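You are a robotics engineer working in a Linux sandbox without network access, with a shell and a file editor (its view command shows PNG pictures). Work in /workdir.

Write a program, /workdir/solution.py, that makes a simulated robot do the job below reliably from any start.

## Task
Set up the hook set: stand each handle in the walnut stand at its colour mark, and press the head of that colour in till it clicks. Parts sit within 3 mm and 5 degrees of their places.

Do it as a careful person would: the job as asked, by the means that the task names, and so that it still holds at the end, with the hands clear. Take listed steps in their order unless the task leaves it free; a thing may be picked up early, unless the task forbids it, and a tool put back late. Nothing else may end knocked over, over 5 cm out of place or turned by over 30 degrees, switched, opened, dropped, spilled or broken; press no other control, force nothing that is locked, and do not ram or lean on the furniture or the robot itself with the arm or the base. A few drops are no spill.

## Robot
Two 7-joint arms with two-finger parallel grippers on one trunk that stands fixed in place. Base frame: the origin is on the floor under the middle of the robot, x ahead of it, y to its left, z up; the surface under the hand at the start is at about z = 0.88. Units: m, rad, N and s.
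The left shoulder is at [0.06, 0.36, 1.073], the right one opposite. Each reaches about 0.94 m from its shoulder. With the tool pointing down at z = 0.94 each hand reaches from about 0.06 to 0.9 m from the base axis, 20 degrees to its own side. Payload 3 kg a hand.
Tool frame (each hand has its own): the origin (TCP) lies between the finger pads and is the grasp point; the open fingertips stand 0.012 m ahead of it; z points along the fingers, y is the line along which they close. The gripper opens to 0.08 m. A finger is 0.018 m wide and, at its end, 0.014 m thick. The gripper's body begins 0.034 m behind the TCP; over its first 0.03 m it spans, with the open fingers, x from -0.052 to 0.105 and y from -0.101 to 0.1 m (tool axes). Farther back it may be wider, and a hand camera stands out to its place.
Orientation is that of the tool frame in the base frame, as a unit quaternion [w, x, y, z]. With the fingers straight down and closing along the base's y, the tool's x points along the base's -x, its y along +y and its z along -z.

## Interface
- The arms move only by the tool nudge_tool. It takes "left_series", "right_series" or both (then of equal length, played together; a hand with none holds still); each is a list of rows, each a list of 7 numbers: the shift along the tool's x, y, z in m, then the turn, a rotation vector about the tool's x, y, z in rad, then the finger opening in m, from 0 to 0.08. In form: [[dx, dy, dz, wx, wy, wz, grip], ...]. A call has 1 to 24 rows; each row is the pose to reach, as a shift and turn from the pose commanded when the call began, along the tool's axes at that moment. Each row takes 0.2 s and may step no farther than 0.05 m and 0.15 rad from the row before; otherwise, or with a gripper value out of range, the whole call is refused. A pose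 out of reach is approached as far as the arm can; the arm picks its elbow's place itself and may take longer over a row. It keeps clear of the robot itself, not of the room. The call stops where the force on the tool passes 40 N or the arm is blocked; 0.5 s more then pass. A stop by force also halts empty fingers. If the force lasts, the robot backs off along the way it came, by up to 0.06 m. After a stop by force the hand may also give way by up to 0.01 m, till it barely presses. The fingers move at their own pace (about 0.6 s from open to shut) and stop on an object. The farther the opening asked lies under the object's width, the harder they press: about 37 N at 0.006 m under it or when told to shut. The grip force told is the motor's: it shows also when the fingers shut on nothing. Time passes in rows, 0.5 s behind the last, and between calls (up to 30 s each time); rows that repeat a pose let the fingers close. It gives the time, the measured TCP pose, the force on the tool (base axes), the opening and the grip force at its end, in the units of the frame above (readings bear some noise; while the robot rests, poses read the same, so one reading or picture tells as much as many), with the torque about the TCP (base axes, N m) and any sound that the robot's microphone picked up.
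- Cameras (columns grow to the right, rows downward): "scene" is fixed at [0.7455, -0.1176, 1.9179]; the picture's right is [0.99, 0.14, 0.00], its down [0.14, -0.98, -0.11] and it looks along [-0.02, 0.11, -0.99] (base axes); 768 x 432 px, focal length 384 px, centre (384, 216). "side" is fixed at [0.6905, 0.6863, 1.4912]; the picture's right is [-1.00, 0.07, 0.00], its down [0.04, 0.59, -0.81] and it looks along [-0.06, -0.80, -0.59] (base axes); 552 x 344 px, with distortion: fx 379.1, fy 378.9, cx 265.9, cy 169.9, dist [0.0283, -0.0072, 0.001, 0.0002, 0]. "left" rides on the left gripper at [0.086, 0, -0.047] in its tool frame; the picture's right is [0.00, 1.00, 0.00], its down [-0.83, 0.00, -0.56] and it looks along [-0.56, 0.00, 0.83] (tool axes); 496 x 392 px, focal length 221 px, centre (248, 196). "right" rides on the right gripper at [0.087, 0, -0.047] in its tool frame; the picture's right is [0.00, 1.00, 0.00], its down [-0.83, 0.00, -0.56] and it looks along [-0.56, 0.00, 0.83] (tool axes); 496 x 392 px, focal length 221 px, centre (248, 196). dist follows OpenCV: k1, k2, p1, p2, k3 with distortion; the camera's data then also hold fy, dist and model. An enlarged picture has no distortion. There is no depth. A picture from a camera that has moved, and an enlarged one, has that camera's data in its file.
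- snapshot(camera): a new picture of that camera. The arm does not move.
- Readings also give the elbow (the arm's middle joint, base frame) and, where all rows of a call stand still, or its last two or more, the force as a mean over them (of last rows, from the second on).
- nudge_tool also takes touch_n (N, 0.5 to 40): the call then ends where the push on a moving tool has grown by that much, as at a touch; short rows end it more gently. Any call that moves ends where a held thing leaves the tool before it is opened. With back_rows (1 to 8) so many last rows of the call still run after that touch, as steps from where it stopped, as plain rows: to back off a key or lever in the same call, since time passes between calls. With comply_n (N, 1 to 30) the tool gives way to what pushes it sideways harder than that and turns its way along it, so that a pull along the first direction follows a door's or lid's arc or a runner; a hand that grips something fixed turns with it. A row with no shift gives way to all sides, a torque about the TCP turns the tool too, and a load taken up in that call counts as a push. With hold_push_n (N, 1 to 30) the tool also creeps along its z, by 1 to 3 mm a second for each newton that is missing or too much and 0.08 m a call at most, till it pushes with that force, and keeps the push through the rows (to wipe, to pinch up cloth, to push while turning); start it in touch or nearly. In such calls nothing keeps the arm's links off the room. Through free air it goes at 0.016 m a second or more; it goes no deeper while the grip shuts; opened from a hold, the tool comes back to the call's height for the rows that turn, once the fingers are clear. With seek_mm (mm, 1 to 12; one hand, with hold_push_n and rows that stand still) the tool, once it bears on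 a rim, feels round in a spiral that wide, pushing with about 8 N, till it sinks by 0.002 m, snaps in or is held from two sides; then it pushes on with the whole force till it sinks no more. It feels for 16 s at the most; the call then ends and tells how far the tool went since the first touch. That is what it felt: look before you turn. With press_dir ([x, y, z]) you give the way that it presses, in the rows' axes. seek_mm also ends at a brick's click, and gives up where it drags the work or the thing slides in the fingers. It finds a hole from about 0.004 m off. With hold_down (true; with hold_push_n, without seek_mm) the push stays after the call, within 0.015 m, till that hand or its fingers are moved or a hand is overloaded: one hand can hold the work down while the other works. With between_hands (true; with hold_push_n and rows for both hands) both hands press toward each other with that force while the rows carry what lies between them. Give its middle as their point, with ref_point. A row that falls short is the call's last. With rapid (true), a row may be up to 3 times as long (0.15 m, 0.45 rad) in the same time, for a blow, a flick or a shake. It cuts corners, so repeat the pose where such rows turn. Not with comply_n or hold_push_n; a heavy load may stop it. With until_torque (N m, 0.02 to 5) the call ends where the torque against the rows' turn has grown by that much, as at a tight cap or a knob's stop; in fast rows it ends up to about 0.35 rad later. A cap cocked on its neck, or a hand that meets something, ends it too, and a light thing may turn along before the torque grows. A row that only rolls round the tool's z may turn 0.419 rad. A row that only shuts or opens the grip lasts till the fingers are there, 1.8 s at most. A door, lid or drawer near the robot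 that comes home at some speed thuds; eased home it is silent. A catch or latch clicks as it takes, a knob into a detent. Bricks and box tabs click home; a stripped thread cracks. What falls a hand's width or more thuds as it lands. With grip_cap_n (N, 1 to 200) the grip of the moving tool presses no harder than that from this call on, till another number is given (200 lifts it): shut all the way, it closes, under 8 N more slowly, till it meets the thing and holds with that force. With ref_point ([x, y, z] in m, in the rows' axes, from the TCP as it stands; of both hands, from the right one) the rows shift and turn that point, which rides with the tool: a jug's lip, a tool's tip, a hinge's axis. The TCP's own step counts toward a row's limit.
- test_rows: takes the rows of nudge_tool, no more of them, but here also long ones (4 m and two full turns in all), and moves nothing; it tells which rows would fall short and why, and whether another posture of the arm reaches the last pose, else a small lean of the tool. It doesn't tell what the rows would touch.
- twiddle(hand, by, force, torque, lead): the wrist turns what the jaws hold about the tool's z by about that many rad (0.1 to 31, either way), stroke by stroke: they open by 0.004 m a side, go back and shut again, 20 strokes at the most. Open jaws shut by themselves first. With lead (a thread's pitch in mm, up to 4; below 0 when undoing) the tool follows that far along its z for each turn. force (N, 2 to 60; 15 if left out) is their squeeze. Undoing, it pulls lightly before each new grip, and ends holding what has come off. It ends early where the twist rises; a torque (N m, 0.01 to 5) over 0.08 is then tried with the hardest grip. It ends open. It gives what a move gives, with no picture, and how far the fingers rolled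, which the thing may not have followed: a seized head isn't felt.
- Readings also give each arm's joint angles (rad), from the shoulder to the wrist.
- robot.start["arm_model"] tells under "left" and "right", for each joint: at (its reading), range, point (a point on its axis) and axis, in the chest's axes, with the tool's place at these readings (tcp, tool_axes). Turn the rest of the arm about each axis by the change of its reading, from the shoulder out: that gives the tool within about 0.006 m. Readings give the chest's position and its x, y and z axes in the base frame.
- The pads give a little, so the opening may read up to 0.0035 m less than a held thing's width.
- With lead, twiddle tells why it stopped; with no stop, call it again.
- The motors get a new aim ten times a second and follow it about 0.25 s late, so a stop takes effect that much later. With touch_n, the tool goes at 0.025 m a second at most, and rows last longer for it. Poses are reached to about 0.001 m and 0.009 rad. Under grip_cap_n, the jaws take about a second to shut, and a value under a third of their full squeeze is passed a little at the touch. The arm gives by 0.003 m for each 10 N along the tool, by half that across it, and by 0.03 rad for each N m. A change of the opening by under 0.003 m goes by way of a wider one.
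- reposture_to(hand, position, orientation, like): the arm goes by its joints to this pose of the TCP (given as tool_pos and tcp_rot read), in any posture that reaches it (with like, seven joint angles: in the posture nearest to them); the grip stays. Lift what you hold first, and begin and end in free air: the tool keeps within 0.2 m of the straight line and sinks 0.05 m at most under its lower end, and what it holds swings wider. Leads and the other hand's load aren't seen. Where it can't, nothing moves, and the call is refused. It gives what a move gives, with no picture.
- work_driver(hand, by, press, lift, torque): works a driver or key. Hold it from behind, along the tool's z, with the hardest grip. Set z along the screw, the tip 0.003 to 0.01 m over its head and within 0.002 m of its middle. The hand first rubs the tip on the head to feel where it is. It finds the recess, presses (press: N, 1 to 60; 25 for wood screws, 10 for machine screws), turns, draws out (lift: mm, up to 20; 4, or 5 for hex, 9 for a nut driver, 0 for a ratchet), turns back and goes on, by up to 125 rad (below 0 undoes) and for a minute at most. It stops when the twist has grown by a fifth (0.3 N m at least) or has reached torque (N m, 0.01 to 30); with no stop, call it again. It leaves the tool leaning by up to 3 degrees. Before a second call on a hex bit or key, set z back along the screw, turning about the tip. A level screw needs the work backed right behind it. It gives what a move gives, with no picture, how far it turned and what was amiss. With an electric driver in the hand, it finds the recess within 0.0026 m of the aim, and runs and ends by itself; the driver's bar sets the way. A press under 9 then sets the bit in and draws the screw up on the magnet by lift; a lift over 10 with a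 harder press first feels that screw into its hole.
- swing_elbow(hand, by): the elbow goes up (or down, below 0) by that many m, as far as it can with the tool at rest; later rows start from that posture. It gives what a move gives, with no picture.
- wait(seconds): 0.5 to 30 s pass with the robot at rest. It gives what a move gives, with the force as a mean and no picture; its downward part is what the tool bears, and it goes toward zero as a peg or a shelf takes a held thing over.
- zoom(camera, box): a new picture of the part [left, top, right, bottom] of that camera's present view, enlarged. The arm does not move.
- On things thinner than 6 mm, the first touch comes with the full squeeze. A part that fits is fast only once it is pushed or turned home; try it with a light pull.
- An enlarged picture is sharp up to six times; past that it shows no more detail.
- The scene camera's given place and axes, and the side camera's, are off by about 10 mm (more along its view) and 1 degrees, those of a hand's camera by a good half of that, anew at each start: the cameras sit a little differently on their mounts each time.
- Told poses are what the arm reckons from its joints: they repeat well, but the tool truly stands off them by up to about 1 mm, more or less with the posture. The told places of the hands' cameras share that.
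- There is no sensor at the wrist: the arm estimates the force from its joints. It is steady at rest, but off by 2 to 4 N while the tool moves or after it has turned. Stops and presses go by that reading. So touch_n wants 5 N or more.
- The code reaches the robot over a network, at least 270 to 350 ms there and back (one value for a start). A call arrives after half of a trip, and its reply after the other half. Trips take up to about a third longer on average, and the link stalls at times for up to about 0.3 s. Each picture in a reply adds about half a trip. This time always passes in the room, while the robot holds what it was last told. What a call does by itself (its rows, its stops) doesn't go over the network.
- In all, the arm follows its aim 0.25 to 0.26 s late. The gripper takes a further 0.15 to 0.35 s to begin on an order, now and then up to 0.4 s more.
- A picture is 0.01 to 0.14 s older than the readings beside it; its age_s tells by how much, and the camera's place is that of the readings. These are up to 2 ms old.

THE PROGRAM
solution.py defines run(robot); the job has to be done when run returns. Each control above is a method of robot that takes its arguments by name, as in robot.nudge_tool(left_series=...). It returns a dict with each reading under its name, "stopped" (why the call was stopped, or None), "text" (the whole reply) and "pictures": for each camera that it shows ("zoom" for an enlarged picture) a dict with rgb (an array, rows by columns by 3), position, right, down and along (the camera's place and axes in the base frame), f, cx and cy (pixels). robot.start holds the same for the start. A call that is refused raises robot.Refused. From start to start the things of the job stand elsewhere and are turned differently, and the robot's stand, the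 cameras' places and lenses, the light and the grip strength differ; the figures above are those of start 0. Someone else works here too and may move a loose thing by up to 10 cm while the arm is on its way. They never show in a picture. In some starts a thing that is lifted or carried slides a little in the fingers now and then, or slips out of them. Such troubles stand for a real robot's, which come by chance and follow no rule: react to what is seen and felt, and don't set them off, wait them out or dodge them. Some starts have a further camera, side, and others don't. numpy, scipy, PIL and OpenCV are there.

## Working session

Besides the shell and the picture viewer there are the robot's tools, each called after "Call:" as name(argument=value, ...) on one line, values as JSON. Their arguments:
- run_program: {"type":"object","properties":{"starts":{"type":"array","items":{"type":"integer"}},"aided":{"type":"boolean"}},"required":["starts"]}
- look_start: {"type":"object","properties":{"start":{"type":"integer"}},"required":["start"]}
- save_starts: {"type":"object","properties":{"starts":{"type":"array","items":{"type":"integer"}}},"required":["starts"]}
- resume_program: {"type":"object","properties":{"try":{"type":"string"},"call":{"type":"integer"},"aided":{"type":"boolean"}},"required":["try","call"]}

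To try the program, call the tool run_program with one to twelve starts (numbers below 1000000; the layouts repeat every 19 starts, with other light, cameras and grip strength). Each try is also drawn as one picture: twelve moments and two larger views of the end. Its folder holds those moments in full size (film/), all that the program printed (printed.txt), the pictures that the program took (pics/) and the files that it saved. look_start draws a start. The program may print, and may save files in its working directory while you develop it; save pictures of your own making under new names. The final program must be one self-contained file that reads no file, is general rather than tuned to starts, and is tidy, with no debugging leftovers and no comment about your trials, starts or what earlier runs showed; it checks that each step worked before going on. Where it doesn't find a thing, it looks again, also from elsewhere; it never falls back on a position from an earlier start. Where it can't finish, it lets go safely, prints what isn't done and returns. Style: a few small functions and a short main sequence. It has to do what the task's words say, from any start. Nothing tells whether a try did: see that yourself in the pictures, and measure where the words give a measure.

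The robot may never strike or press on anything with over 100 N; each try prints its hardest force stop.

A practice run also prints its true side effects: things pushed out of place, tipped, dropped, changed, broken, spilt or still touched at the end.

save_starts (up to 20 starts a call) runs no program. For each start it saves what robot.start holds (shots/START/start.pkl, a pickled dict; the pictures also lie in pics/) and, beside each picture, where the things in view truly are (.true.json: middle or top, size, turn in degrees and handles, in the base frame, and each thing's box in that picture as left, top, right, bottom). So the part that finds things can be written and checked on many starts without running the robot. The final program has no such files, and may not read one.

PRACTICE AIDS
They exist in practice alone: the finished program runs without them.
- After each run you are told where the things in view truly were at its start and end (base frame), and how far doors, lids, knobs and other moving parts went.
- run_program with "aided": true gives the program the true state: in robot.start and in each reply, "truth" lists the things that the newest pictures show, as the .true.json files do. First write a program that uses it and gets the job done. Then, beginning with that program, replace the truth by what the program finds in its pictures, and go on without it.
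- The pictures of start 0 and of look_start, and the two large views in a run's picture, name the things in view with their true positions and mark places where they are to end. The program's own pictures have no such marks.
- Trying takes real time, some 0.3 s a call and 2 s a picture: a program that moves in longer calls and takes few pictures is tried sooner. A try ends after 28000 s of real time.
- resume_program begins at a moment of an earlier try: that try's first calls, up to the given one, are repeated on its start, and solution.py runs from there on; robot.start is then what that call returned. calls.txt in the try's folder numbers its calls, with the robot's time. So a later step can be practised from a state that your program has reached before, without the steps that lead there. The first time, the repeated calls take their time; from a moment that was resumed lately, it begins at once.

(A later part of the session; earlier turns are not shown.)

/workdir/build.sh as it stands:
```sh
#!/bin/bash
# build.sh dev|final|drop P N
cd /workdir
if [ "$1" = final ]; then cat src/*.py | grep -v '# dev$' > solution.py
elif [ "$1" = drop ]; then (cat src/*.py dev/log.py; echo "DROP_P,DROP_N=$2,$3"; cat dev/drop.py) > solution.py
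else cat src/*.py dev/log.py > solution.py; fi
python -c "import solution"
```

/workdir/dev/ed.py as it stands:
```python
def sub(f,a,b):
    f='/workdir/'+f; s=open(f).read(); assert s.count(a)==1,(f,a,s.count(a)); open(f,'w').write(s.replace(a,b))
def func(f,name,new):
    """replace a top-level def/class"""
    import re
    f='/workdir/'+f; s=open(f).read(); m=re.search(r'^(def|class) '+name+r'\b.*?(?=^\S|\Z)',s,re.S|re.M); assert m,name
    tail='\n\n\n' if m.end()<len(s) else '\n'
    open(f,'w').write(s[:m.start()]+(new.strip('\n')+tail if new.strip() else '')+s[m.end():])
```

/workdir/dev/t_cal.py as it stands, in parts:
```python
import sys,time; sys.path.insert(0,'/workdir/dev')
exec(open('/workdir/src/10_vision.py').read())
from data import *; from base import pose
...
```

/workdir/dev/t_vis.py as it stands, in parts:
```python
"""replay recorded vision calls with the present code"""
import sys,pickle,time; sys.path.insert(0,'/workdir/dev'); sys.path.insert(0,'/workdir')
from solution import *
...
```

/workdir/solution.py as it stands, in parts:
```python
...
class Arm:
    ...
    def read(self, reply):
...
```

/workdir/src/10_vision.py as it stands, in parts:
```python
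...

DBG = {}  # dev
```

Call:
run_program(starts=[100,101,102,103,104,105,106,107,108,109,110,111])

```text
start 100: the program ran to its end; ended at 620 s after 302 calls; force stops 0; side effects: none; picture: runs/022_start100/film.png
truly, at the start (base frame, m): walnut hook stand middle [0.8, 0.05, 0.902], turned 141.0 degrees; hook handle middle [0.852, 0.377, 0.932], turned -120.0 degrees; hook handle middle [0.799, 0.381, 0.932], turned -120.0 degrees; hook handle middle [0.804, 0.294, 0.932], turned -120.0 degrees; hook handle middle [0.75, 0.298, 0.932], turned -120.0 degrees; hook handle middle [0.823, 0.422, 0.932], turned -120.0 degrees; hook handle middle [0.828, 0.336, 0.932], turned -120.0 degrees; hook handle middle [0.774, 0.339, 0.932], turned -120.0 degrees; hook head middle [0.708, -0.25, 0.933], turned -66.0 degrees; hook head middle [0.742, -0.209, 0.933], turned -66.0 degrees; hook head middle [0.669, -0.163, 0.933], turned -66.0 degrees; hook head middle [0.723, -0.165, 0.933], turned -66.0 degrees; hook head middle [0.762, -0.253, 0.933], turned -66.0 degrees; hook head middle [0.728, -0.294, 0.933], turned -66.0 degrees; hook head middle [0.689, -0.206, 0.933], turned -66.0 degrees; head block middle [0.72, -0.219, 0.892], turned -66.0 degrees
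truly, at the end (base frame, m): walnut hook stand middle [0.802, 0.047, 0.902], turned 141.0 degrees; hook handle middle [0.895, -0.046, 0.938], turned -146.0 degrees; hook handle middle [0.861, -0.019, 0.938], turned -145.0 degrees; hook handle middle [0.827, 0.009, 0.938], turned -140.0 degrees; hook handle middle [0.793, 0.037, 0.938], turned -138.0 degrees; hook handle middle [0.759, 0.064, 0.938], turned -148.0 degrees; hook handle middle [0.725, 0.091, 0.938], turned -139.0 degrees; hook handle middle [0.69, 0.119, 0.938], turned -141.0 degrees; hook head middle [0.895, -0.046, 1.013], turned -50.0 degrees; hook head middle [0.861, -0.019, 1.014], turned -50.0 degrees; hook head middle [0.827, 0.009, 1.013], turned -58.0 degrees; hook head middle [0.793, 0.037, 1.013], turned -51.0 degrees; hook head middle [0.759, 0.064, 1.013], turned -43.0 degrees; hook head middle [0.725, 0.091, 1.013], turned -38.0 degrees; hook head middle [0.69, 0.119, 1.014], turned -42.0 degrees; handle block middle [0.807, 0.347, 0.895], turned -121.0 degrees
All seven hooks stand at their marks.

start 101: the program ran to its end; ended at 701 s after 348 calls; force stops 0; side effects: none; picture: runs/022_start101/film.png
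truly, at the start (base frame, m): walnut hook stand middle [0.904, 0.017, 0.902], turned 100.0 degrees; hook handle middle [0.766, 0.244, 0.932], turned -95.0 degrees; hook handle middle [0.716, 0.224, 0.932], turned -95.0 degrees; hook handle middle [0.758, 0.148, 0.932], turned -95.0 degrees; hook handle middle [0.708, 0.128, 0.932], turned -95.0 degrees; hook handle middle [0.72, 0.272, 0.932], turned -95.0 degrees; hook handle middle [0.762, 0.196, 0.932], turned -95.0 degrees; hook handle middle [0.712, 0.176, 0.932], turned -95.0 degrees; hook head middle [0.675, -0.356, 0.933], turned -105.0 degrees; hook head middle [0.728, -0.345, 0.933], turned -105.0 degrees; hook head middle [0.7, -0.263, 0.933], turned -105.0 degrees; hook head middle [0.74, -0.299, 0.933], turned -105.0 degrees; hook head middle [0.716, -0.392, 0.933], turned -105.0 degrees; hook head middle [0.663, -0.403, 0.933], turned -105.0 degrees; hook head middle [0.688, -0.31, 0.933], turned -105.0 degrees; head block middle [0.705, -0.339, 0.892], turned -105.0 degrees
truly, at the end (base frame, m): walnut hook stand middle [0.879, 0.01, 0.902], turned 98.0 degrees; hook handle middle [0.885, -0.123, 0.938], turned -95.0 degrees; hook handle middle [0.879, -0.079, 0.938], turned -96.0 degrees; hook handle middle [0.872, -0.036, 0.938], turned -87.0 degrees; hook handle middle [0.865, 0.008, 0.938], turned -96.0 degrees; hook handle middle [0.859, 0.051, 0.938], turned -100.0 degrees; hook handle middle [0.852, 0.094, 0.938], turned -97.0 degrees; hook handle middle [0.846, 0.138, 0.938], turned -110.0 degrees; hook head middle [0.885, -0.123, 1.014], turned -90.0 degrees; hook head middle [0.879, -0.079, 1.013], turned -90.0 degrees; hook head middle [0.872, -0.036, 1.013], turned -94.0 degrees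; hook head middle [0.865, 0.008, 1.013], turned -87.0 degrees; hook head middle [0.859, 0.051, 1.013], turned -76.0 degrees; hook head middle [0.852, 0.094, 1.014], turned -75.0 degrees; hook head middle [0.846, 0.138, 1.014], turned -76.0 degrees; head block middle [0.704, -0.342, 0.892], turned -105.0 degrees
All seven hooks stand at their marks.

start 102: the program ran to its end; ended at 674 s after 315 calls; force stops 0; side effects: none; picture: runs/022_start102/film.png
truly, at the start (base frame, m): walnut hook stand middle [0.839, 0.064, 0.902], turned 82.0 degrees; hook handle middle [0.812, 0.395, 0.932], turned -110.0 degrees; hook handle middle [0.759, 0.388, 0.932], turned -110.0 degrees; hook handle middle [0.78, 0.304, 0.932], turned -110.0 degrees; hook handle middle [0.726, 0.298, 0.932], turned -110.0 degrees; hook handle middle [0.775, 0.434, 0.932], turned -110.0 degrees; hook handle middle [0.796, 0.35, 0.932], turned -110.0 degrees; hook handle middle [0.743, 0.343, 0.932], turned -110.0 degrees; hook head middle [0.712, -0.259, 0.933], turned -53.0 degrees; hook head middle [0.736, -0.211, 0.933], turned -53.0 degrees; hook head middle [0.655, -0.182, 0.933], turned -53.0 degrees; hook head middle [0.707, -0.173, 0.933], turned -53.0 degrees; hook head middle [0.765, -0.249, 0.933], turned -53.0 degrees; hook head middle [0.741, -0.297, 0.933], turned -53.0 degrees; hook head middle [0.683, -0.221, 0.933], turned -53.0 degrees; head block middle [0.717, -0.225, 0.892], turned -53.0 degrees
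truly, at the end (base frame, m): walnut hook stand middle [0.817, 0.068, 0.902], turned 77.0 degrees; hook handle middle [0.774, -0.058, 0.938], turned -148.0 degrees; hook handle middle [0.783, -0.015, 0.938], turned -147.0 degrees; hook handle middle [0.793, 0.028, 0.938], turned -136.0 degrees; hook handle middle [0.803, 0.071, 0.938], turned -130.0 degrees; hook handle middle [0.813, 0.114, 0.938], turned -153.0 degrees; hook handle middle [0.822, 0.157, 0.938], turned -128.0 degrees; hook handle middle [0.833, 0.2, 0.938], turned -111.0 degrees; hook head middle [0.774, -0.058, 1.013], turned -40.0 degrees; hook head middle [0.783, -0.015, 1.013], turned -45.0 degrees; hook head middle [0.793, 0.028, 1.013], turned -42.0 degrees; hook head middle [0.803, 0.071, 1.014], turned -60.0 degrees; hook head middle [0.813, 0.114, 1.014], turned -61.0 degrees; hook head middle [0.822, 0.157, 1.014], turned -42.0 degrees; hook head middle [0.833, 0.2, 1.014], turned -33.0 degrees; handle block middle [0.773, 0.358, 0.895], turned -110.0 degrees
All seven hooks stand at their marks.

start 103: the program ran to its end; ended at 674 s after 322 calls; force stops 0; side effects: none; picture: runs/022_start103/film.png
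truly, at the start (base frame, m): walnut hook stand middle [0.785, 0.083, 0.902], turned 172.0 degrees; hook handle middle [0.736, 0.362, 0.932], turned -92.0 degrees; hook handle middle [0.687, 0.34, 0.932], turned -92.0 degrees; hook handle middle [0.732, 0.266, 0.932], turned -92.0 degrees; hook handle middle [0.683, 0.244, 0.932], turned -92.0 degrees; hook handle middle [0.689, 0.388, 0.932], turned -92.0 degrees; hook handle middle [0.734, 0.314, 0.932], turned -92.0 degrees; hook handle middle [0.685, 0.292, 0.932], turned -92.0 degrees; hook head middle [0.781, -0.298, 0.933], turned -80.0 degrees; hook head middle [0.824, -0.266, 0.933], turned -80.0 degrees; hook head middle [0.765, -0.203, 0.933], turned -80.0 degrees; hook head middle [0.816, -0.219, 0.933], turned -80.0 degrees; hook head middle [0.832, -0.313, 0.933], turned -80.0 degrees; hook head middle [0.789, -0.345, 0.933], turned -80.0 degrees; hook head middle [0.773, -0.25, 0.933], turned -80.0 degrees; head block middle [0.801, -0.27, 0.892], turned -80.0 degrees
truly, at the end (base frame, m): walnut hook stand middle [0.764, 0.071, 0.902], turned 169.0 degrees; hook handle middle [0.89, 0.031, 0.938], turned -116.0 degrees; hook handle middle [0.848, 0.04, 0.938], turned -116.0 degrees; hook handle middle [0.804, 0.049, 0.938], turned -98.0 degrees; hook handle middle [0.761, 0.057, 0.938], turned -116.0 degrees; hook handle middle [0.718, 0.066, 0.938], turned -122.0 degrees; hook handle middle [0.674, 0.074, 0.938], turned -116.0 degrees; hook handle middle [0.631, 0.083, 0.938], turned -116.0 degrees; hook head middle [0.89, 0.031, 1.013], turned -51.0 degrees; hook head middle [0.848, 0.04, 1.013], turned -51.0 degrees; hook head middle [0.804, 0.049, 1.013], turned -54.0 degrees; hook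 head middle [0.761, 0.057, 1.013], turned -60.0 degrees; hook head middle [0.718, 0.066, 1.014], turned -41.0 degrees; hook head middle [0.675, 0.074, 1.014], turned -45.0 degrees; hook head middle [0.632, 0.083, 1.014], turned -26.0 degrees; handle block middle [0.71, 0.315, 0.895], turned -92.0 degrees
All seven hooks stand at their marks.

start 104: the program ran to its end; ended at 693 s after 330 calls; force stops 0; side effects: none; picture: runs/022_start104/film.png
truly, at the start (base frame, m): walnut hook stand middle [0.813, 0.093, 0.902], turned -53.0 degrees; hook handle middle [0.839, 0.43, 0.932], turned -110.0 degrees; hook handle middle [0.786, 0.424, 0.932], turned -110.0 degrees; hook handle middle [0.806, 0.34, 0.932], turned -110.0 degrees; hook handle middle [0.752, 0.334, 0.932], turned -110.0 degrees; hook handle middle [0.802, 0.469, 0.932], turned -110.0 degrees; hook handle middle [0.822, 0.385, 0.932], turned -110.0 degrees; hook handle middle [0.769, 0.379, 0.932], turned -110.0 degrees; hook head middle [0.767, -0.252, 0.933], turned -97.0 degrees; hook head middle [0.818, -0.234, 0.933], turned -97.0 degrees; hook head middle [0.779, -0.157, 0.933], turned -97.0 degrees; hook head middle [0.824, -0.187, 0.933], turned -97.0 degrees; hook head middle [0.812, -0.282, 0.933], turned -97.0 degrees; hook head middle [0.761, -0.299, 0.933], turned -97.0 degrees; hook head middle [0.773, -0.204, 0.933], turned -97.0 degrees; head block middle [0.794, -0.231, 0.892], turned -97.0 degrees
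truly, at the end (base frame, m): walnut hook stand middle [0.794, 0.078, 0.902], turned -50.0 degrees; hook handle middle [0.721, 0.19, 0.938], turned -125.0 degrees; hook handle middle [0.749, 0.156, 0.938], turned -125.0 degrees; hook handle middle [0.777, 0.122, 0.938], turned -124.0 degrees; hook handle middle [0.805, 0.088, 0.938], turned -123.0 degrees; hook handle middle [0.833, 0.054, 0.938], turned -125.0 degrees; hook handle middle [0.861, 0.019, 0.938], turned -126.0 degrees; hook handle middle [0.889, -0.015, 0.938], turned -123.0 degrees; hook head middle [0.721, 0.19, 1.013], turned -55.0 degrees; hook head middle [0.749, 0.156, 1.013], turned -58.0 degrees; hook head middle [0.777, 0.122, 1.013], turned -67.0 degrees; hook head middle [0.805, 0.087, 1.013], turned -68.0 degrees; hook head middle [0.833, 0.053, 1.014], turned -64.0 degrees; hook head middle [0.861, 0.019, 1.013], turned -67.0 degrees; hook head middle [0.889, -0.014, 1.014], turned -73.0 degrees; handle block middle [0.8, 0.393, 0.895], turned -110.0 degrees
All seven hooks stand at their marks.

start 105: the program ran to its end; ended at 747 s after 343 calls; force stops 0; side effects: none; picture: runs/022_start105/film.png
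truly, at the start (base frame, m): walnut hook stand middle [0.879, -0.025, 0.902], turned -91.0 degrees; hook handle middle [0.734, 0.354, 0.932], turned -109.0 degrees; hook handle middle [0.68, 0.346, 0.932], turned -109.0 degrees; hook handle middle [0.702, 0.263, 0.932], turned -109.0 degrees; hook handle middle [0.649, 0.256, 0.932], turned -109.0 degrees; hook handle middle [0.696, 0.392, 0.932], turned -109.0 degrees; hook handle middle [0.718, 0.308, 0.932], turned -109.0 degrees; hook handle middle [0.665, 0.301, 0.932], turned -109.0 degrees; hook head middle [0.705, -0.29, 0.933], turned -101.0 degrees; hook head middle [0.757, -0.276, 0.933], turned -101.0 degrees; hook head middle [0.723, -0.196, 0.933], turned -101.0 degrees; hook head middle [0.766, -0.229, 0.933], turned -101.0 degrees; hook head middle [0.747, -0.323, 0.933], turned -101.0 degrees; hook head middle [0.696, -0.337, 0.933], turned -101.0 degrees; hook head middle [0.714, -0.243, 0.933], turned -101.0 degrees; handle block middle [0.695, 0.316, 0.895], turned -109.0 degrees
truly, at the end (base frame, m): walnut hook stand middle [0.874, -0.008, 0.902], turned -89.0 degrees; hook handle middle [0.885, 0.125, 0.938], turned -133.0 degrees; hook handle middle [0.886, 0.08, 0.938], turned -155.0 degrees; hook handle middle [0.887, 0.036, 0.938], turned -162.0 degrees; hook handle middle [0.888, -0.008, 0.938], turned -148.0 degrees; hook handle middle [0.889, -0.051, 0.938], turned -177.0 degrees; hook handle middle [0.89, -0.095, 0.938], turned -171.0 degrees; hook handle middle [0.891, -0.14, 0.938], turned -172.0 degrees; hook head middle [0.886, 0.125, 1.014], turned -89.0 degrees; hook head middle [0.886, 0.08, 1.013], turned -110.0 degrees; hook head middle [0.887, 0.036, 1.013], turned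 -120.0 degrees; hook head middle [0.888, -0.008, 1.013], turned -119.0 degrees; hook head middle [0.889, -0.051, 1.014], turned -116.0 degrees; hook head middle [0.89, -0.095, 1.013], turned -117.0 degrees; hook head middle [0.891, -0.14, 1.013], turned -127.0 degrees; handle block middle [0.695, 0.316, 0.895], turned -109.0 degrees
All seven hooks stand at their marks.

start 106: the program ran to its end; ended at 706 s after 332 calls; force stops 0; side effects: none; picture: runs/022_start106/film.png
truly, at the start (base frame, m): walnut hook stand middle [0.778, 0.052, 0.902], turned -164.0 degrees; hook handle middle [0.843, 0.302, 0.932], turned -114.0 degrees; hook handle middle [0.789, 0.299, 0.932], turned -114.0 degrees; hook handle middle [0.804, 0.214, 0.932], turned -114.0 degrees; hook handle middle [0.75, 0.211, 0.932], turned -114.0 degrees; hook handle middle [0.808, 0.343, 0.932], turned -114.0 degrees; hook handle middle [0.823, 0.258, 0.932], turned -114.0 degrees; hook handle middle [0.77, 0.255, 0.932], turned -114.0 degrees; hook head middle [0.776, -0.188, 0.933], turned -126.0 degrees; hook head middle [0.829, -0.197, 0.933], turned -126.0 degrees; hook head middle [0.832, -0.11, 0.933], turned -126.0 degrees; hook head middle [0.857, -0.158, 0.933], turned -126.0 degrees; hook head middle [0.801, -0.236, 0.933], turned -126.0 degrees; hook head middle [0.748, -0.227, 0.933], turned -126.0 degrees; hook head middle [0.804, -0.149, 0.933], turned -126.0 degrees; head block middle [0.809, -0.183, 0.892], turned -126.0 degrees
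truly, at the end (base frame, m): walnut hook stand middle [0.774, 0.028, 0.902], turned -172.0 degrees; hook handle middle [0.907, 0.032, 0.938], turned -130.0 degrees; hook handle middle [0.863, 0.026, 0.938], turned -135.0 degrees; hook handle middle [0.819, 0.02, 0.938], turned -118.0 degrees; hook handle middle [0.776, 0.013, 0.938], turned -137.0 degrees; hook handle middle [0.732, 0.007, 0.938], turned -147.0 degrees; hook handle middle [0.689, 0.001, 0.938], turned -145.0 degrees; hook handle middle [0.645, -0.006, 0.938], turned -158.0 degrees; hook head middle [0.907, 0.032, 1.013], turned -100.0 degrees; hook head middle [0.863, 0.026, 1.014], turned -100.0 degrees; hook head middle [0.819, 0.02, 1.013], turned -116.0 degrees; hook head middle [0.776, 0.013, 1.013], turned -112.0 degrees; hook head middle [0.732, 0.007, 1.013], turned -107.0 degrees; hook head middle [0.689, 0.001, 1.014], turned -107.0 degrees; hook head middle [0.645, -0.006, 1.013], turned -109.0 degrees; handle block middle [0.801, 0.268, 0.895], turned -114.0 degrees
All seven hooks stand at their marks.

start 107: the program ran to its end; ended at 822 s after 393 calls; force stops 0; side effects: none; picture: runs/022_start107/film.png
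truly, at the start (base frame, m): walnut hook stand middle [0.778, 0.03, 0.902], turned 9.0 degrees; hook handle middle [0.754, 0.404, 0.932], turned -90.0 degrees; hook handle middle [0.706, 0.38, 0.932], turned -90.0 degrees; hook handle middle [0.753, 0.308, 0.932], turned -90.0 degrees; hook handle middle [0.705, 0.284, 0.932], turned -90.0 degrees; hook handle middle [0.706, 0.428, 0.932], turned -90.0 degrees; hook handle middle [0.753, 0.356, 0.932], turned -90.0 degrees; hook handle middle [0.705, 0.332, 0.932], turned -90.0 degrees; hook head middle [0.657, -0.208, 0.933], turned -94.0 degrees; hook head middle [0.707, -0.188, 0.933], turned -94.0 degrees; hook head middle [0.664, -0.113, 0.933], turned -94.0 degrees; hook head middle [0.71, -0.14, 0.933], turned -94.0 degrees; hook head middle [0.703, -0.236, 0.933], turned -94.0 degrees; hook head middle [0.653, -0.256, 0.933], turned -94.0 degrees; hook head middle [0.661, -0.16, 0.933], turned -94.0 degrees; head block middle [0.683, -0.186, 0.892], turned -94.0 degrees
truly, at the end (base frame, m): walnut hook stand middle [0.773, 0.006, 0.902], turned -4.0 degrees; hook handle middle [0.641, 0.029, 0.938], turned -168.0 degrees; hook handle middle [0.685, 0.026, 0.938], turned -139.0 degrees; hook handle middle [0.729, 0.023, 0.938], turned -114.0 degrees; hook handle middle [0.773, 0.02, 0.938], turned -88.0 degrees; hook handle middle [0.817, 0.017, 0.938], turned -139.0 degrees; hook handle middle [0.861, 0.014, 0.938], turned -84.0 degrees; hook handle middle [0.905, 0.011, 0.938], turned -123.0 degrees; hook head middle [0.641, 0.029, 1.013], turned -75.0 degrees; hook head middle [0.685, 0.026, 1.013], turned -75.0 degrees; hook head middle [0.729, 0.023, 1.014], turned -87.0 degrees; hook head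 middle [0.773, 0.02, 1.014], turned -85.0 degrees; hook head middle [0.817, 0.017, 1.014], turned -71.0 degrees; hook head middle [0.861, 0.014, 1.014], turned -61.0 degrees; hook head middle [0.905, 0.011, 1.014], turned -76.0 degrees; handle block middle [0.729, 0.356, 0.895], turned -90.0 degrees
The purple handle: it slipped out of the fingers
All seven hooks stand at their marks.

start 108: the program ran to its end; ended at 748 s after 357 calls; force stops 0; side effects: none; picture: runs/022_start108/film.png
truly, at the start (base frame, m): walnut hook stand middle [0.803, 0.081, 0.902], turned 48.0 degrees; hook handle middle [0.839, 0.397, 0.932], turned -116.0 degrees; hook handle middle [0.785, 0.397, 0.932], turned -116.0 degrees; hook handle middle [0.797, 0.311, 0.932], turned -116.0 degrees; hook handle middle [0.743, 0.31, 0.932], turned -116.0 degrees; hook handle middle [0.806, 0.44, 0.932], turned -116.0 degrees; hook handle middle [0.818, 0.354, 0.932], turned -116.0 degrees; hook handle middle [0.764, 0.353, 0.932], turned -116.0 degrees; hook head middle [0.722, -0.223, 0.933], turned -55.0 degrees; hook head middle [0.747, -0.176, 0.933], turned -55.0 degrees; hook head middle [0.667, -0.145, 0.933], turned -55.0 degrees; hook head middle [0.72, -0.137, 0.933], turned -55.0 degrees; hook head middle [0.775, -0.215, 0.933], turned -55.0 degrees; hook head middle [0.75, -0.262, 0.933], turned -55.0 degrees; hook head middle [0.694, -0.184, 0.933], turned -55.0 degrees; head block middle [0.728, -0.19, 0.892], turned -55.0 degrees
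truly, at the end (base frame, m): walnut hook stand middle [0.8, 0.085, 0.902], turned 58.0 degrees; hook handle middle [0.718, -0.02, 0.938], turned -138.0 degrees; hook handle middle [0.741, 0.018, 0.938], turned -137.0 degrees; hook handle middle [0.764, 0.055, 0.938], turned -122.0 degrees; hook handle middle [0.788, 0.092, 0.938], turned -127.0 degrees; hook handle middle [0.812, 0.13, 0.938], turned -138.0 degrees; hook handle middle [0.836, 0.166, 0.938], turned -115.0 degrees; hook handle middle [0.86, 0.203, 0.938], turned -81.0 degrees; hook head middle [0.718, -0.02, 1.014], turned -42.0 degrees; hook head middle [0.741, 0.018, 1.014], turned -41.0 degrees; hook head middle [0.765, 0.055, 1.014], turned -44.0 degrees; hook head middle [0.788, 0.092, 1.014], turned -85.0 degrees; hook head middle [0.812, 0.13, 1.013], turned -76.0 degrees; hook head middle [0.836, 0.166, 1.014], turned -69.0 degrees; hook head middle [0.86, 0.203, 1.014], turned -47.0 degrees; handle block middle [0.796, 0.365, 0.895], turned -116.0 degrees
All seven hooks stand at their marks.

start 109: the program ran to its end; ended at 631 s after 308 calls; force stops 0; side effects: none; picture: runs/022_start109/film.png
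truly, at the start (base frame, m): walnut hook stand middle [0.76, -0.024, 0.902], turned -40.0 degrees; hook handle middle [0.807, 0.281, 0.932], turned -100.0 degrees; hook handle middle [0.755, 0.266, 0.932], turned -100.0 degrees; hook handle middle [0.79, 0.187, 0.932], turned -100.0 degrees; hook handle middle [0.738, 0.171, 0.932], turned -100.0 degrees; hook handle middle [0.764, 0.313, 0.932], turned -100.0 degrees; hook handle middle [0.798, 0.234, 0.932], turned -100.0 degrees; hook handle middle [0.747, 0.219, 0.932], turned -100.0 degrees; hook head middle [0.772, -0.343, 0.933], turned -107.0 degrees; hook head middle [0.825, -0.334, 0.933], turned -107.0 degrees; hook head middle [0.8, -0.251, 0.933], turned -107.0 degrees; hook head middle [0.839, -0.288, 0.933], turned -107.0 degrees; hook head middle [0.811, -0.38, 0.933], turned -107.0 degrees; hook head middle [0.758, -0.389, 0.933], turned -107.0 degrees; hook head middle [0.786, -0.297, 0.933], turned -107.0 degrees; handle block middle [0.775, 0.238, 0.895], turned -100.0 degrees
truly, at the end (base frame, m): walnut hook stand middle [0.76, -0.025, 0.902], turned -42.0 degrees; hook handle middle [0.671, 0.073, 0.938], turned -123.0 degrees; hook handle middle [0.704, 0.044, 0.938], turned -120.0 degrees; hook handle middle [0.737, 0.014, 0.938], turned -115.0 degrees; hook handle middle [0.769, -0.015, 0.938], turned -113.0 degrees; hook handle middle [0.802, -0.044, 0.938], turned -126.0 degrees; hook handle middle [0.835, -0.074, 0.938], turned -117.0 degrees; hook handle middle [0.867, -0.103, 0.938], turned -137.0 degrees; hook head middle [0.672, 0.073, 1.013], turned -70.0 degrees; hook head middle [0.704, 0.044, 1.013], turned -76.0 degrees; hook head middle [0.737, 0.014, 1.013], turned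 -86.0 degrees; hook head middle [0.769, -0.015, 1.014], turned -85.0 degrees; hook head middle [0.802, -0.044, 1.014], turned -82.0 degrees; hook head middle [0.835, -0.074, 1.014], turned -84.0 degrees; hook head middle [0.867, -0.103, 1.014], turned -93.0 degrees; head block middle [0.802, -0.327, 0.892], turned -107.0 degrees
All seven hooks stand at their marks.

start 110: the program ran to its end; ended at 705 s after 339 calls; force stops 0; side effects: none; picture: runs/022_start110/film.png
truly, at the start (base frame, m): walnut hook stand middle [0.788, -0.055, 0.902], turned -171.0 degrees; hook handle middle [0.827, 0.203, 0.932], turned -112.0 degrees; hook handle middle [0.774, 0.199, 0.932], turned -112.0 degrees; hook handle middle [0.791, 0.114, 0.932], turned -112.0 degrees; hook handle middle [0.738, 0.11, 0.932], turned -112.0 degrees; hook handle middle [0.791, 0.243, 0.932], turned -112.0 degrees; hook handle middle [0.809, 0.159, 0.932], turned -112.0 degrees; hook handle middle [0.756, 0.154, 0.932], turned -112.0 degrees; hook head middle [0.693, -0.306, 0.933], turned -85.0 degrees; hook head middle [0.739, -0.278, 0.933], turned -85.0 degrees; hook head middle [0.685, -0.211, 0.933], turned -85.0 degrees; hook head middle [0.735, -0.23, 0.933], turned -85.0 degrees; hook head middle [0.743, -0.326, 0.933], turned -85.0 degrees; hook head middle [0.698, -0.354, 0.933], turned -85.0 degrees; hook head middle [0.689, -0.259, 0.933], turned -85.0 degrees; head block middle [0.715, -0.28, 0.892], turned -85.0 degrees
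truly, at the end (base frame, m): walnut hook stand middle [0.764, -0.039, 0.902], turned -161.0 degrees; hook handle middle [0.893, -0.009, 0.938], turned -143.0 degrees; hook handle middle [0.851, -0.024, 0.938], turned -116.0 degrees; hook handle middle [0.81, -0.037, 0.938], turned -116.0 degrees; hook handle middle [0.769, -0.052, 0.938], turned -116.0 degrees; hook handle middle [0.727, -0.067, 0.938], turned -115.0 degrees; hook handle middle [0.685, -0.082, 0.938], turned -145.0 degrees; hook handle middle [0.644, -0.096, 0.938], turned -94.0 degrees; hook head middle [0.893, -0.009, 1.013], turned -82.0 degrees; hook head middle [0.851, -0.024, 1.014], turned -80.0 degrees; hook head middle [0.81, -0.037, 1.014], turned -77.0 degrees; hook head middle [0.769, -0.052, 1.013], turned -74.0 degrees; hook head middle [0.727, -0.067, 1.013], turned -64.0 degrees; hook head middle [0.685, -0.082, 1.013], turned -62.0 degrees; hook head middle [0.644, -0.096, 1.013], turned -72.0 degrees; head block middle [0.717, -0.281, 0.892], turned -86.0 degrees
All seven hooks stand at their marks.

start 111: the program ran to its end; ended at 875 s after 438 calls; force stops 0; side effects: none; picture: runs/022_start111/film.png
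truly, at the start (base frame, m): walnut hook stand middle [0.872, 0.03, 0.902], turned -85.0 degrees; hook handle middle [0.766, 0.348, 0.932], turned -105.0 degrees; hook handle middle [0.713, 0.337, 0.932], turned -105.0 degrees; hook handle middle [0.741, 0.255, 0.932], turned -105.0 degrees; hook handle middle [0.689, 0.244, 0.932], turned -105.0 degrees; hook handle middle [0.725, 0.383, 0.932], turned -105.0 degrees; hook handle middle [0.754, 0.301, 0.932], turned -105.0 degrees; hook handle middle [0.701, 0.29, 0.932], turned -105.0 degrees; hook head middle [0.73, -0.271, 0.933], turned -113.0 degrees; hook head middle [0.783, -0.268, 0.933], turned -113.0 degrees; hook head middle [0.768, -0.183, 0.933], turned -113.0 degrees; hook head middle [0.802, -0.224, 0.933], turned -113.0 degrees; hook head middle [0.764, -0.312, 0.933], turned -113.0 degrees; hook head middle [0.711, -0.315, 0.933], turned -113.0 degrees; hook head middle [0.749, -0.227, 0.933], turned -113.0 degrees; handle block middle [0.73, 0.307, 0.895], turned -105.0 degrees
truly, at the end (base frame, m): walnut hook stand middle [0.847, 0.041, 0.902], turned -94.0 degrees; hook handle middle [0.87, 0.172, 0.938], turned 72.0 degrees; hook handle middle [0.867, 0.128, 0.938], turned -156.0 degrees; hook handle middle [0.864, 0.084, 0.938], turned -139.0 degrees; hook handle middle [0.861, 0.041, 0.938], turned -131.0 degrees; hook handle middle [0.857, -0.004, 0.938], turned -140.0 degrees; hook handle middle [0.855, -0.048, 0.938], turned -128.0 degrees; hook handle middle [0.851, -0.091, 0.938], turned -146.0 degrees; hook head middle [0.87, 0.172, 1.014], turned -87.0 degrees; hook head middle [0.867, 0.128, 1.014], turned -113.0 degrees; hook head middle [0.864, 0.084, 1.013], turned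 -123.0 degrees; hook head middle [0.861, 0.041, 1.013], turned -122.0 degrees; hook head middle [0.857, -0.004, 1.013], turned -117.0 degrees; hook head middle [0.855, -0.048, 1.014], turned -121.0 degrees; hook head middle [0.852, -0.091, 1.014], turned -133.0 degrees; handle block middle [0.73, 0.307, 0.895], turned -105.0 degrees
The red handle: it slipped out of the fingers
All seven hooks stand at their marks.
```

View /workdir/runs/022_start111/film.png

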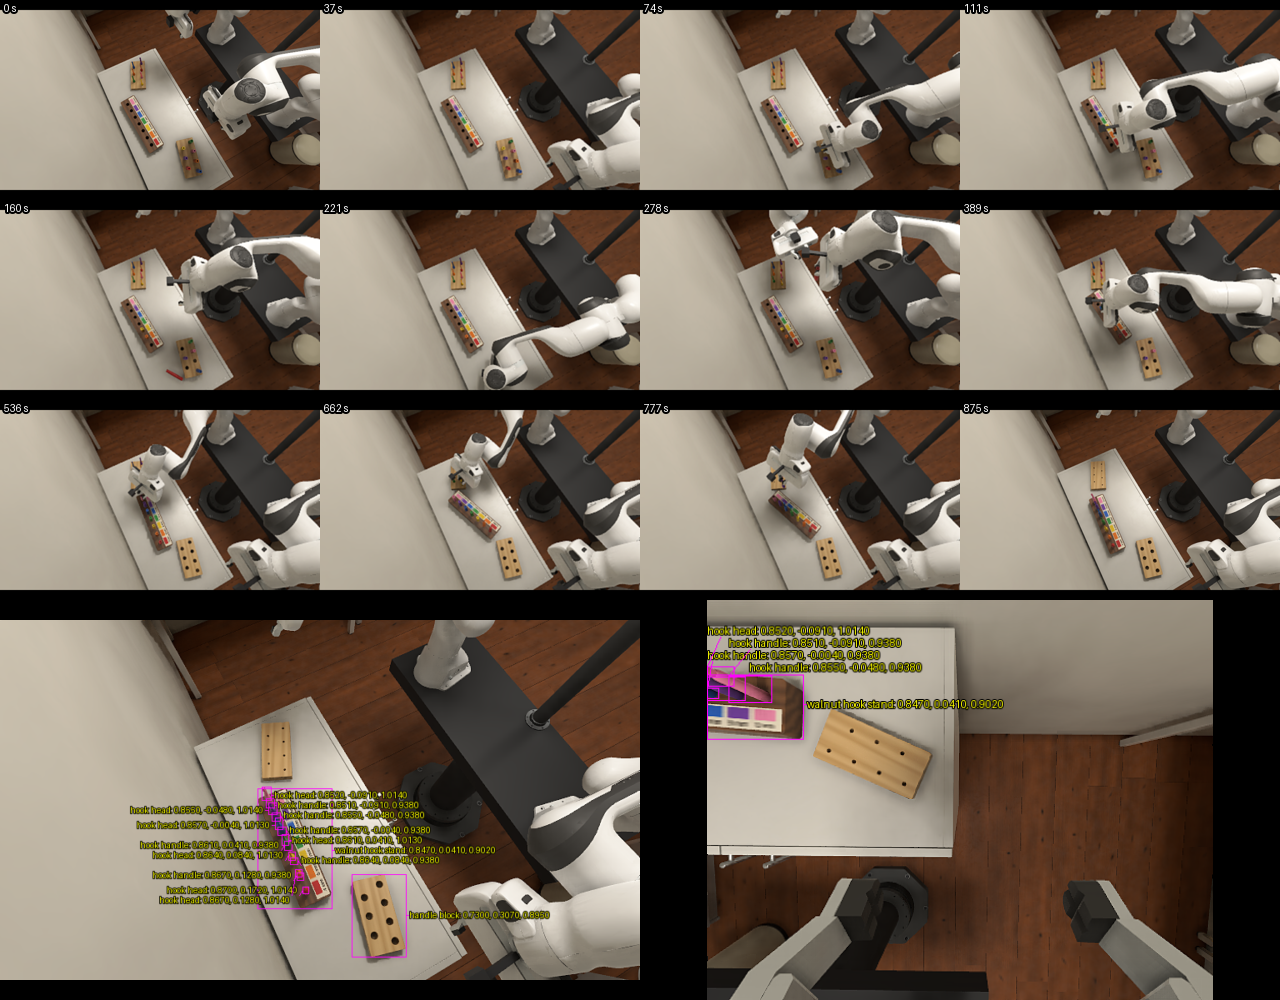

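```bash
cd /workdir && head -3 runs/022_start111/calls.txt | cut -c1-300; grep -n "reposture\|left the tool" runs/022_start111/calls.txt | cut -c1-160; echo; grep -n "reposture\|left the tool" runs/022_start107/calls.txt | cut -c1-160
```

```text
1 5.6 s reposture_to
2 11.3 s reposture_to
3 13.9 s nudge_tool
1:1 5.6 s reposture_to
2:2 11.3 s reposture_to
124:124 202.1 s reposture_to
133:133 234.4 s reposture_to
134:134 239.0 s reposture_to
135:135 242.1 s reposture_to
143:143 260.4 s reposture_to
144:144 263.4 s reposture_to
152:152 283.8 s reposture_to

1:1 5.4 s reposture_to
2:2 11.1 s reposture_to
```

```bash
cd /workdir && python - <<'EOF'
import sys; sys.path.insert(0,'/workdir/dev')
from ed import *
sub('src/10_vision.py','''> 0


DBG = {}  # dev''','''> 0
DBG = {}  # dev''')
EOF
./build.sh final; python - <<'EOF'
import re
s=open('/workdir/solution.py').read(); print(len(re.findall(r'\n{4,}',s)), 'open(' in s, len(re.findall(r' +\n',s)))
EOF
md5sum solution.py
```

```text
0 False 0
2d31e357926f9c39a9bcd0726ce7432f  solution.py
```

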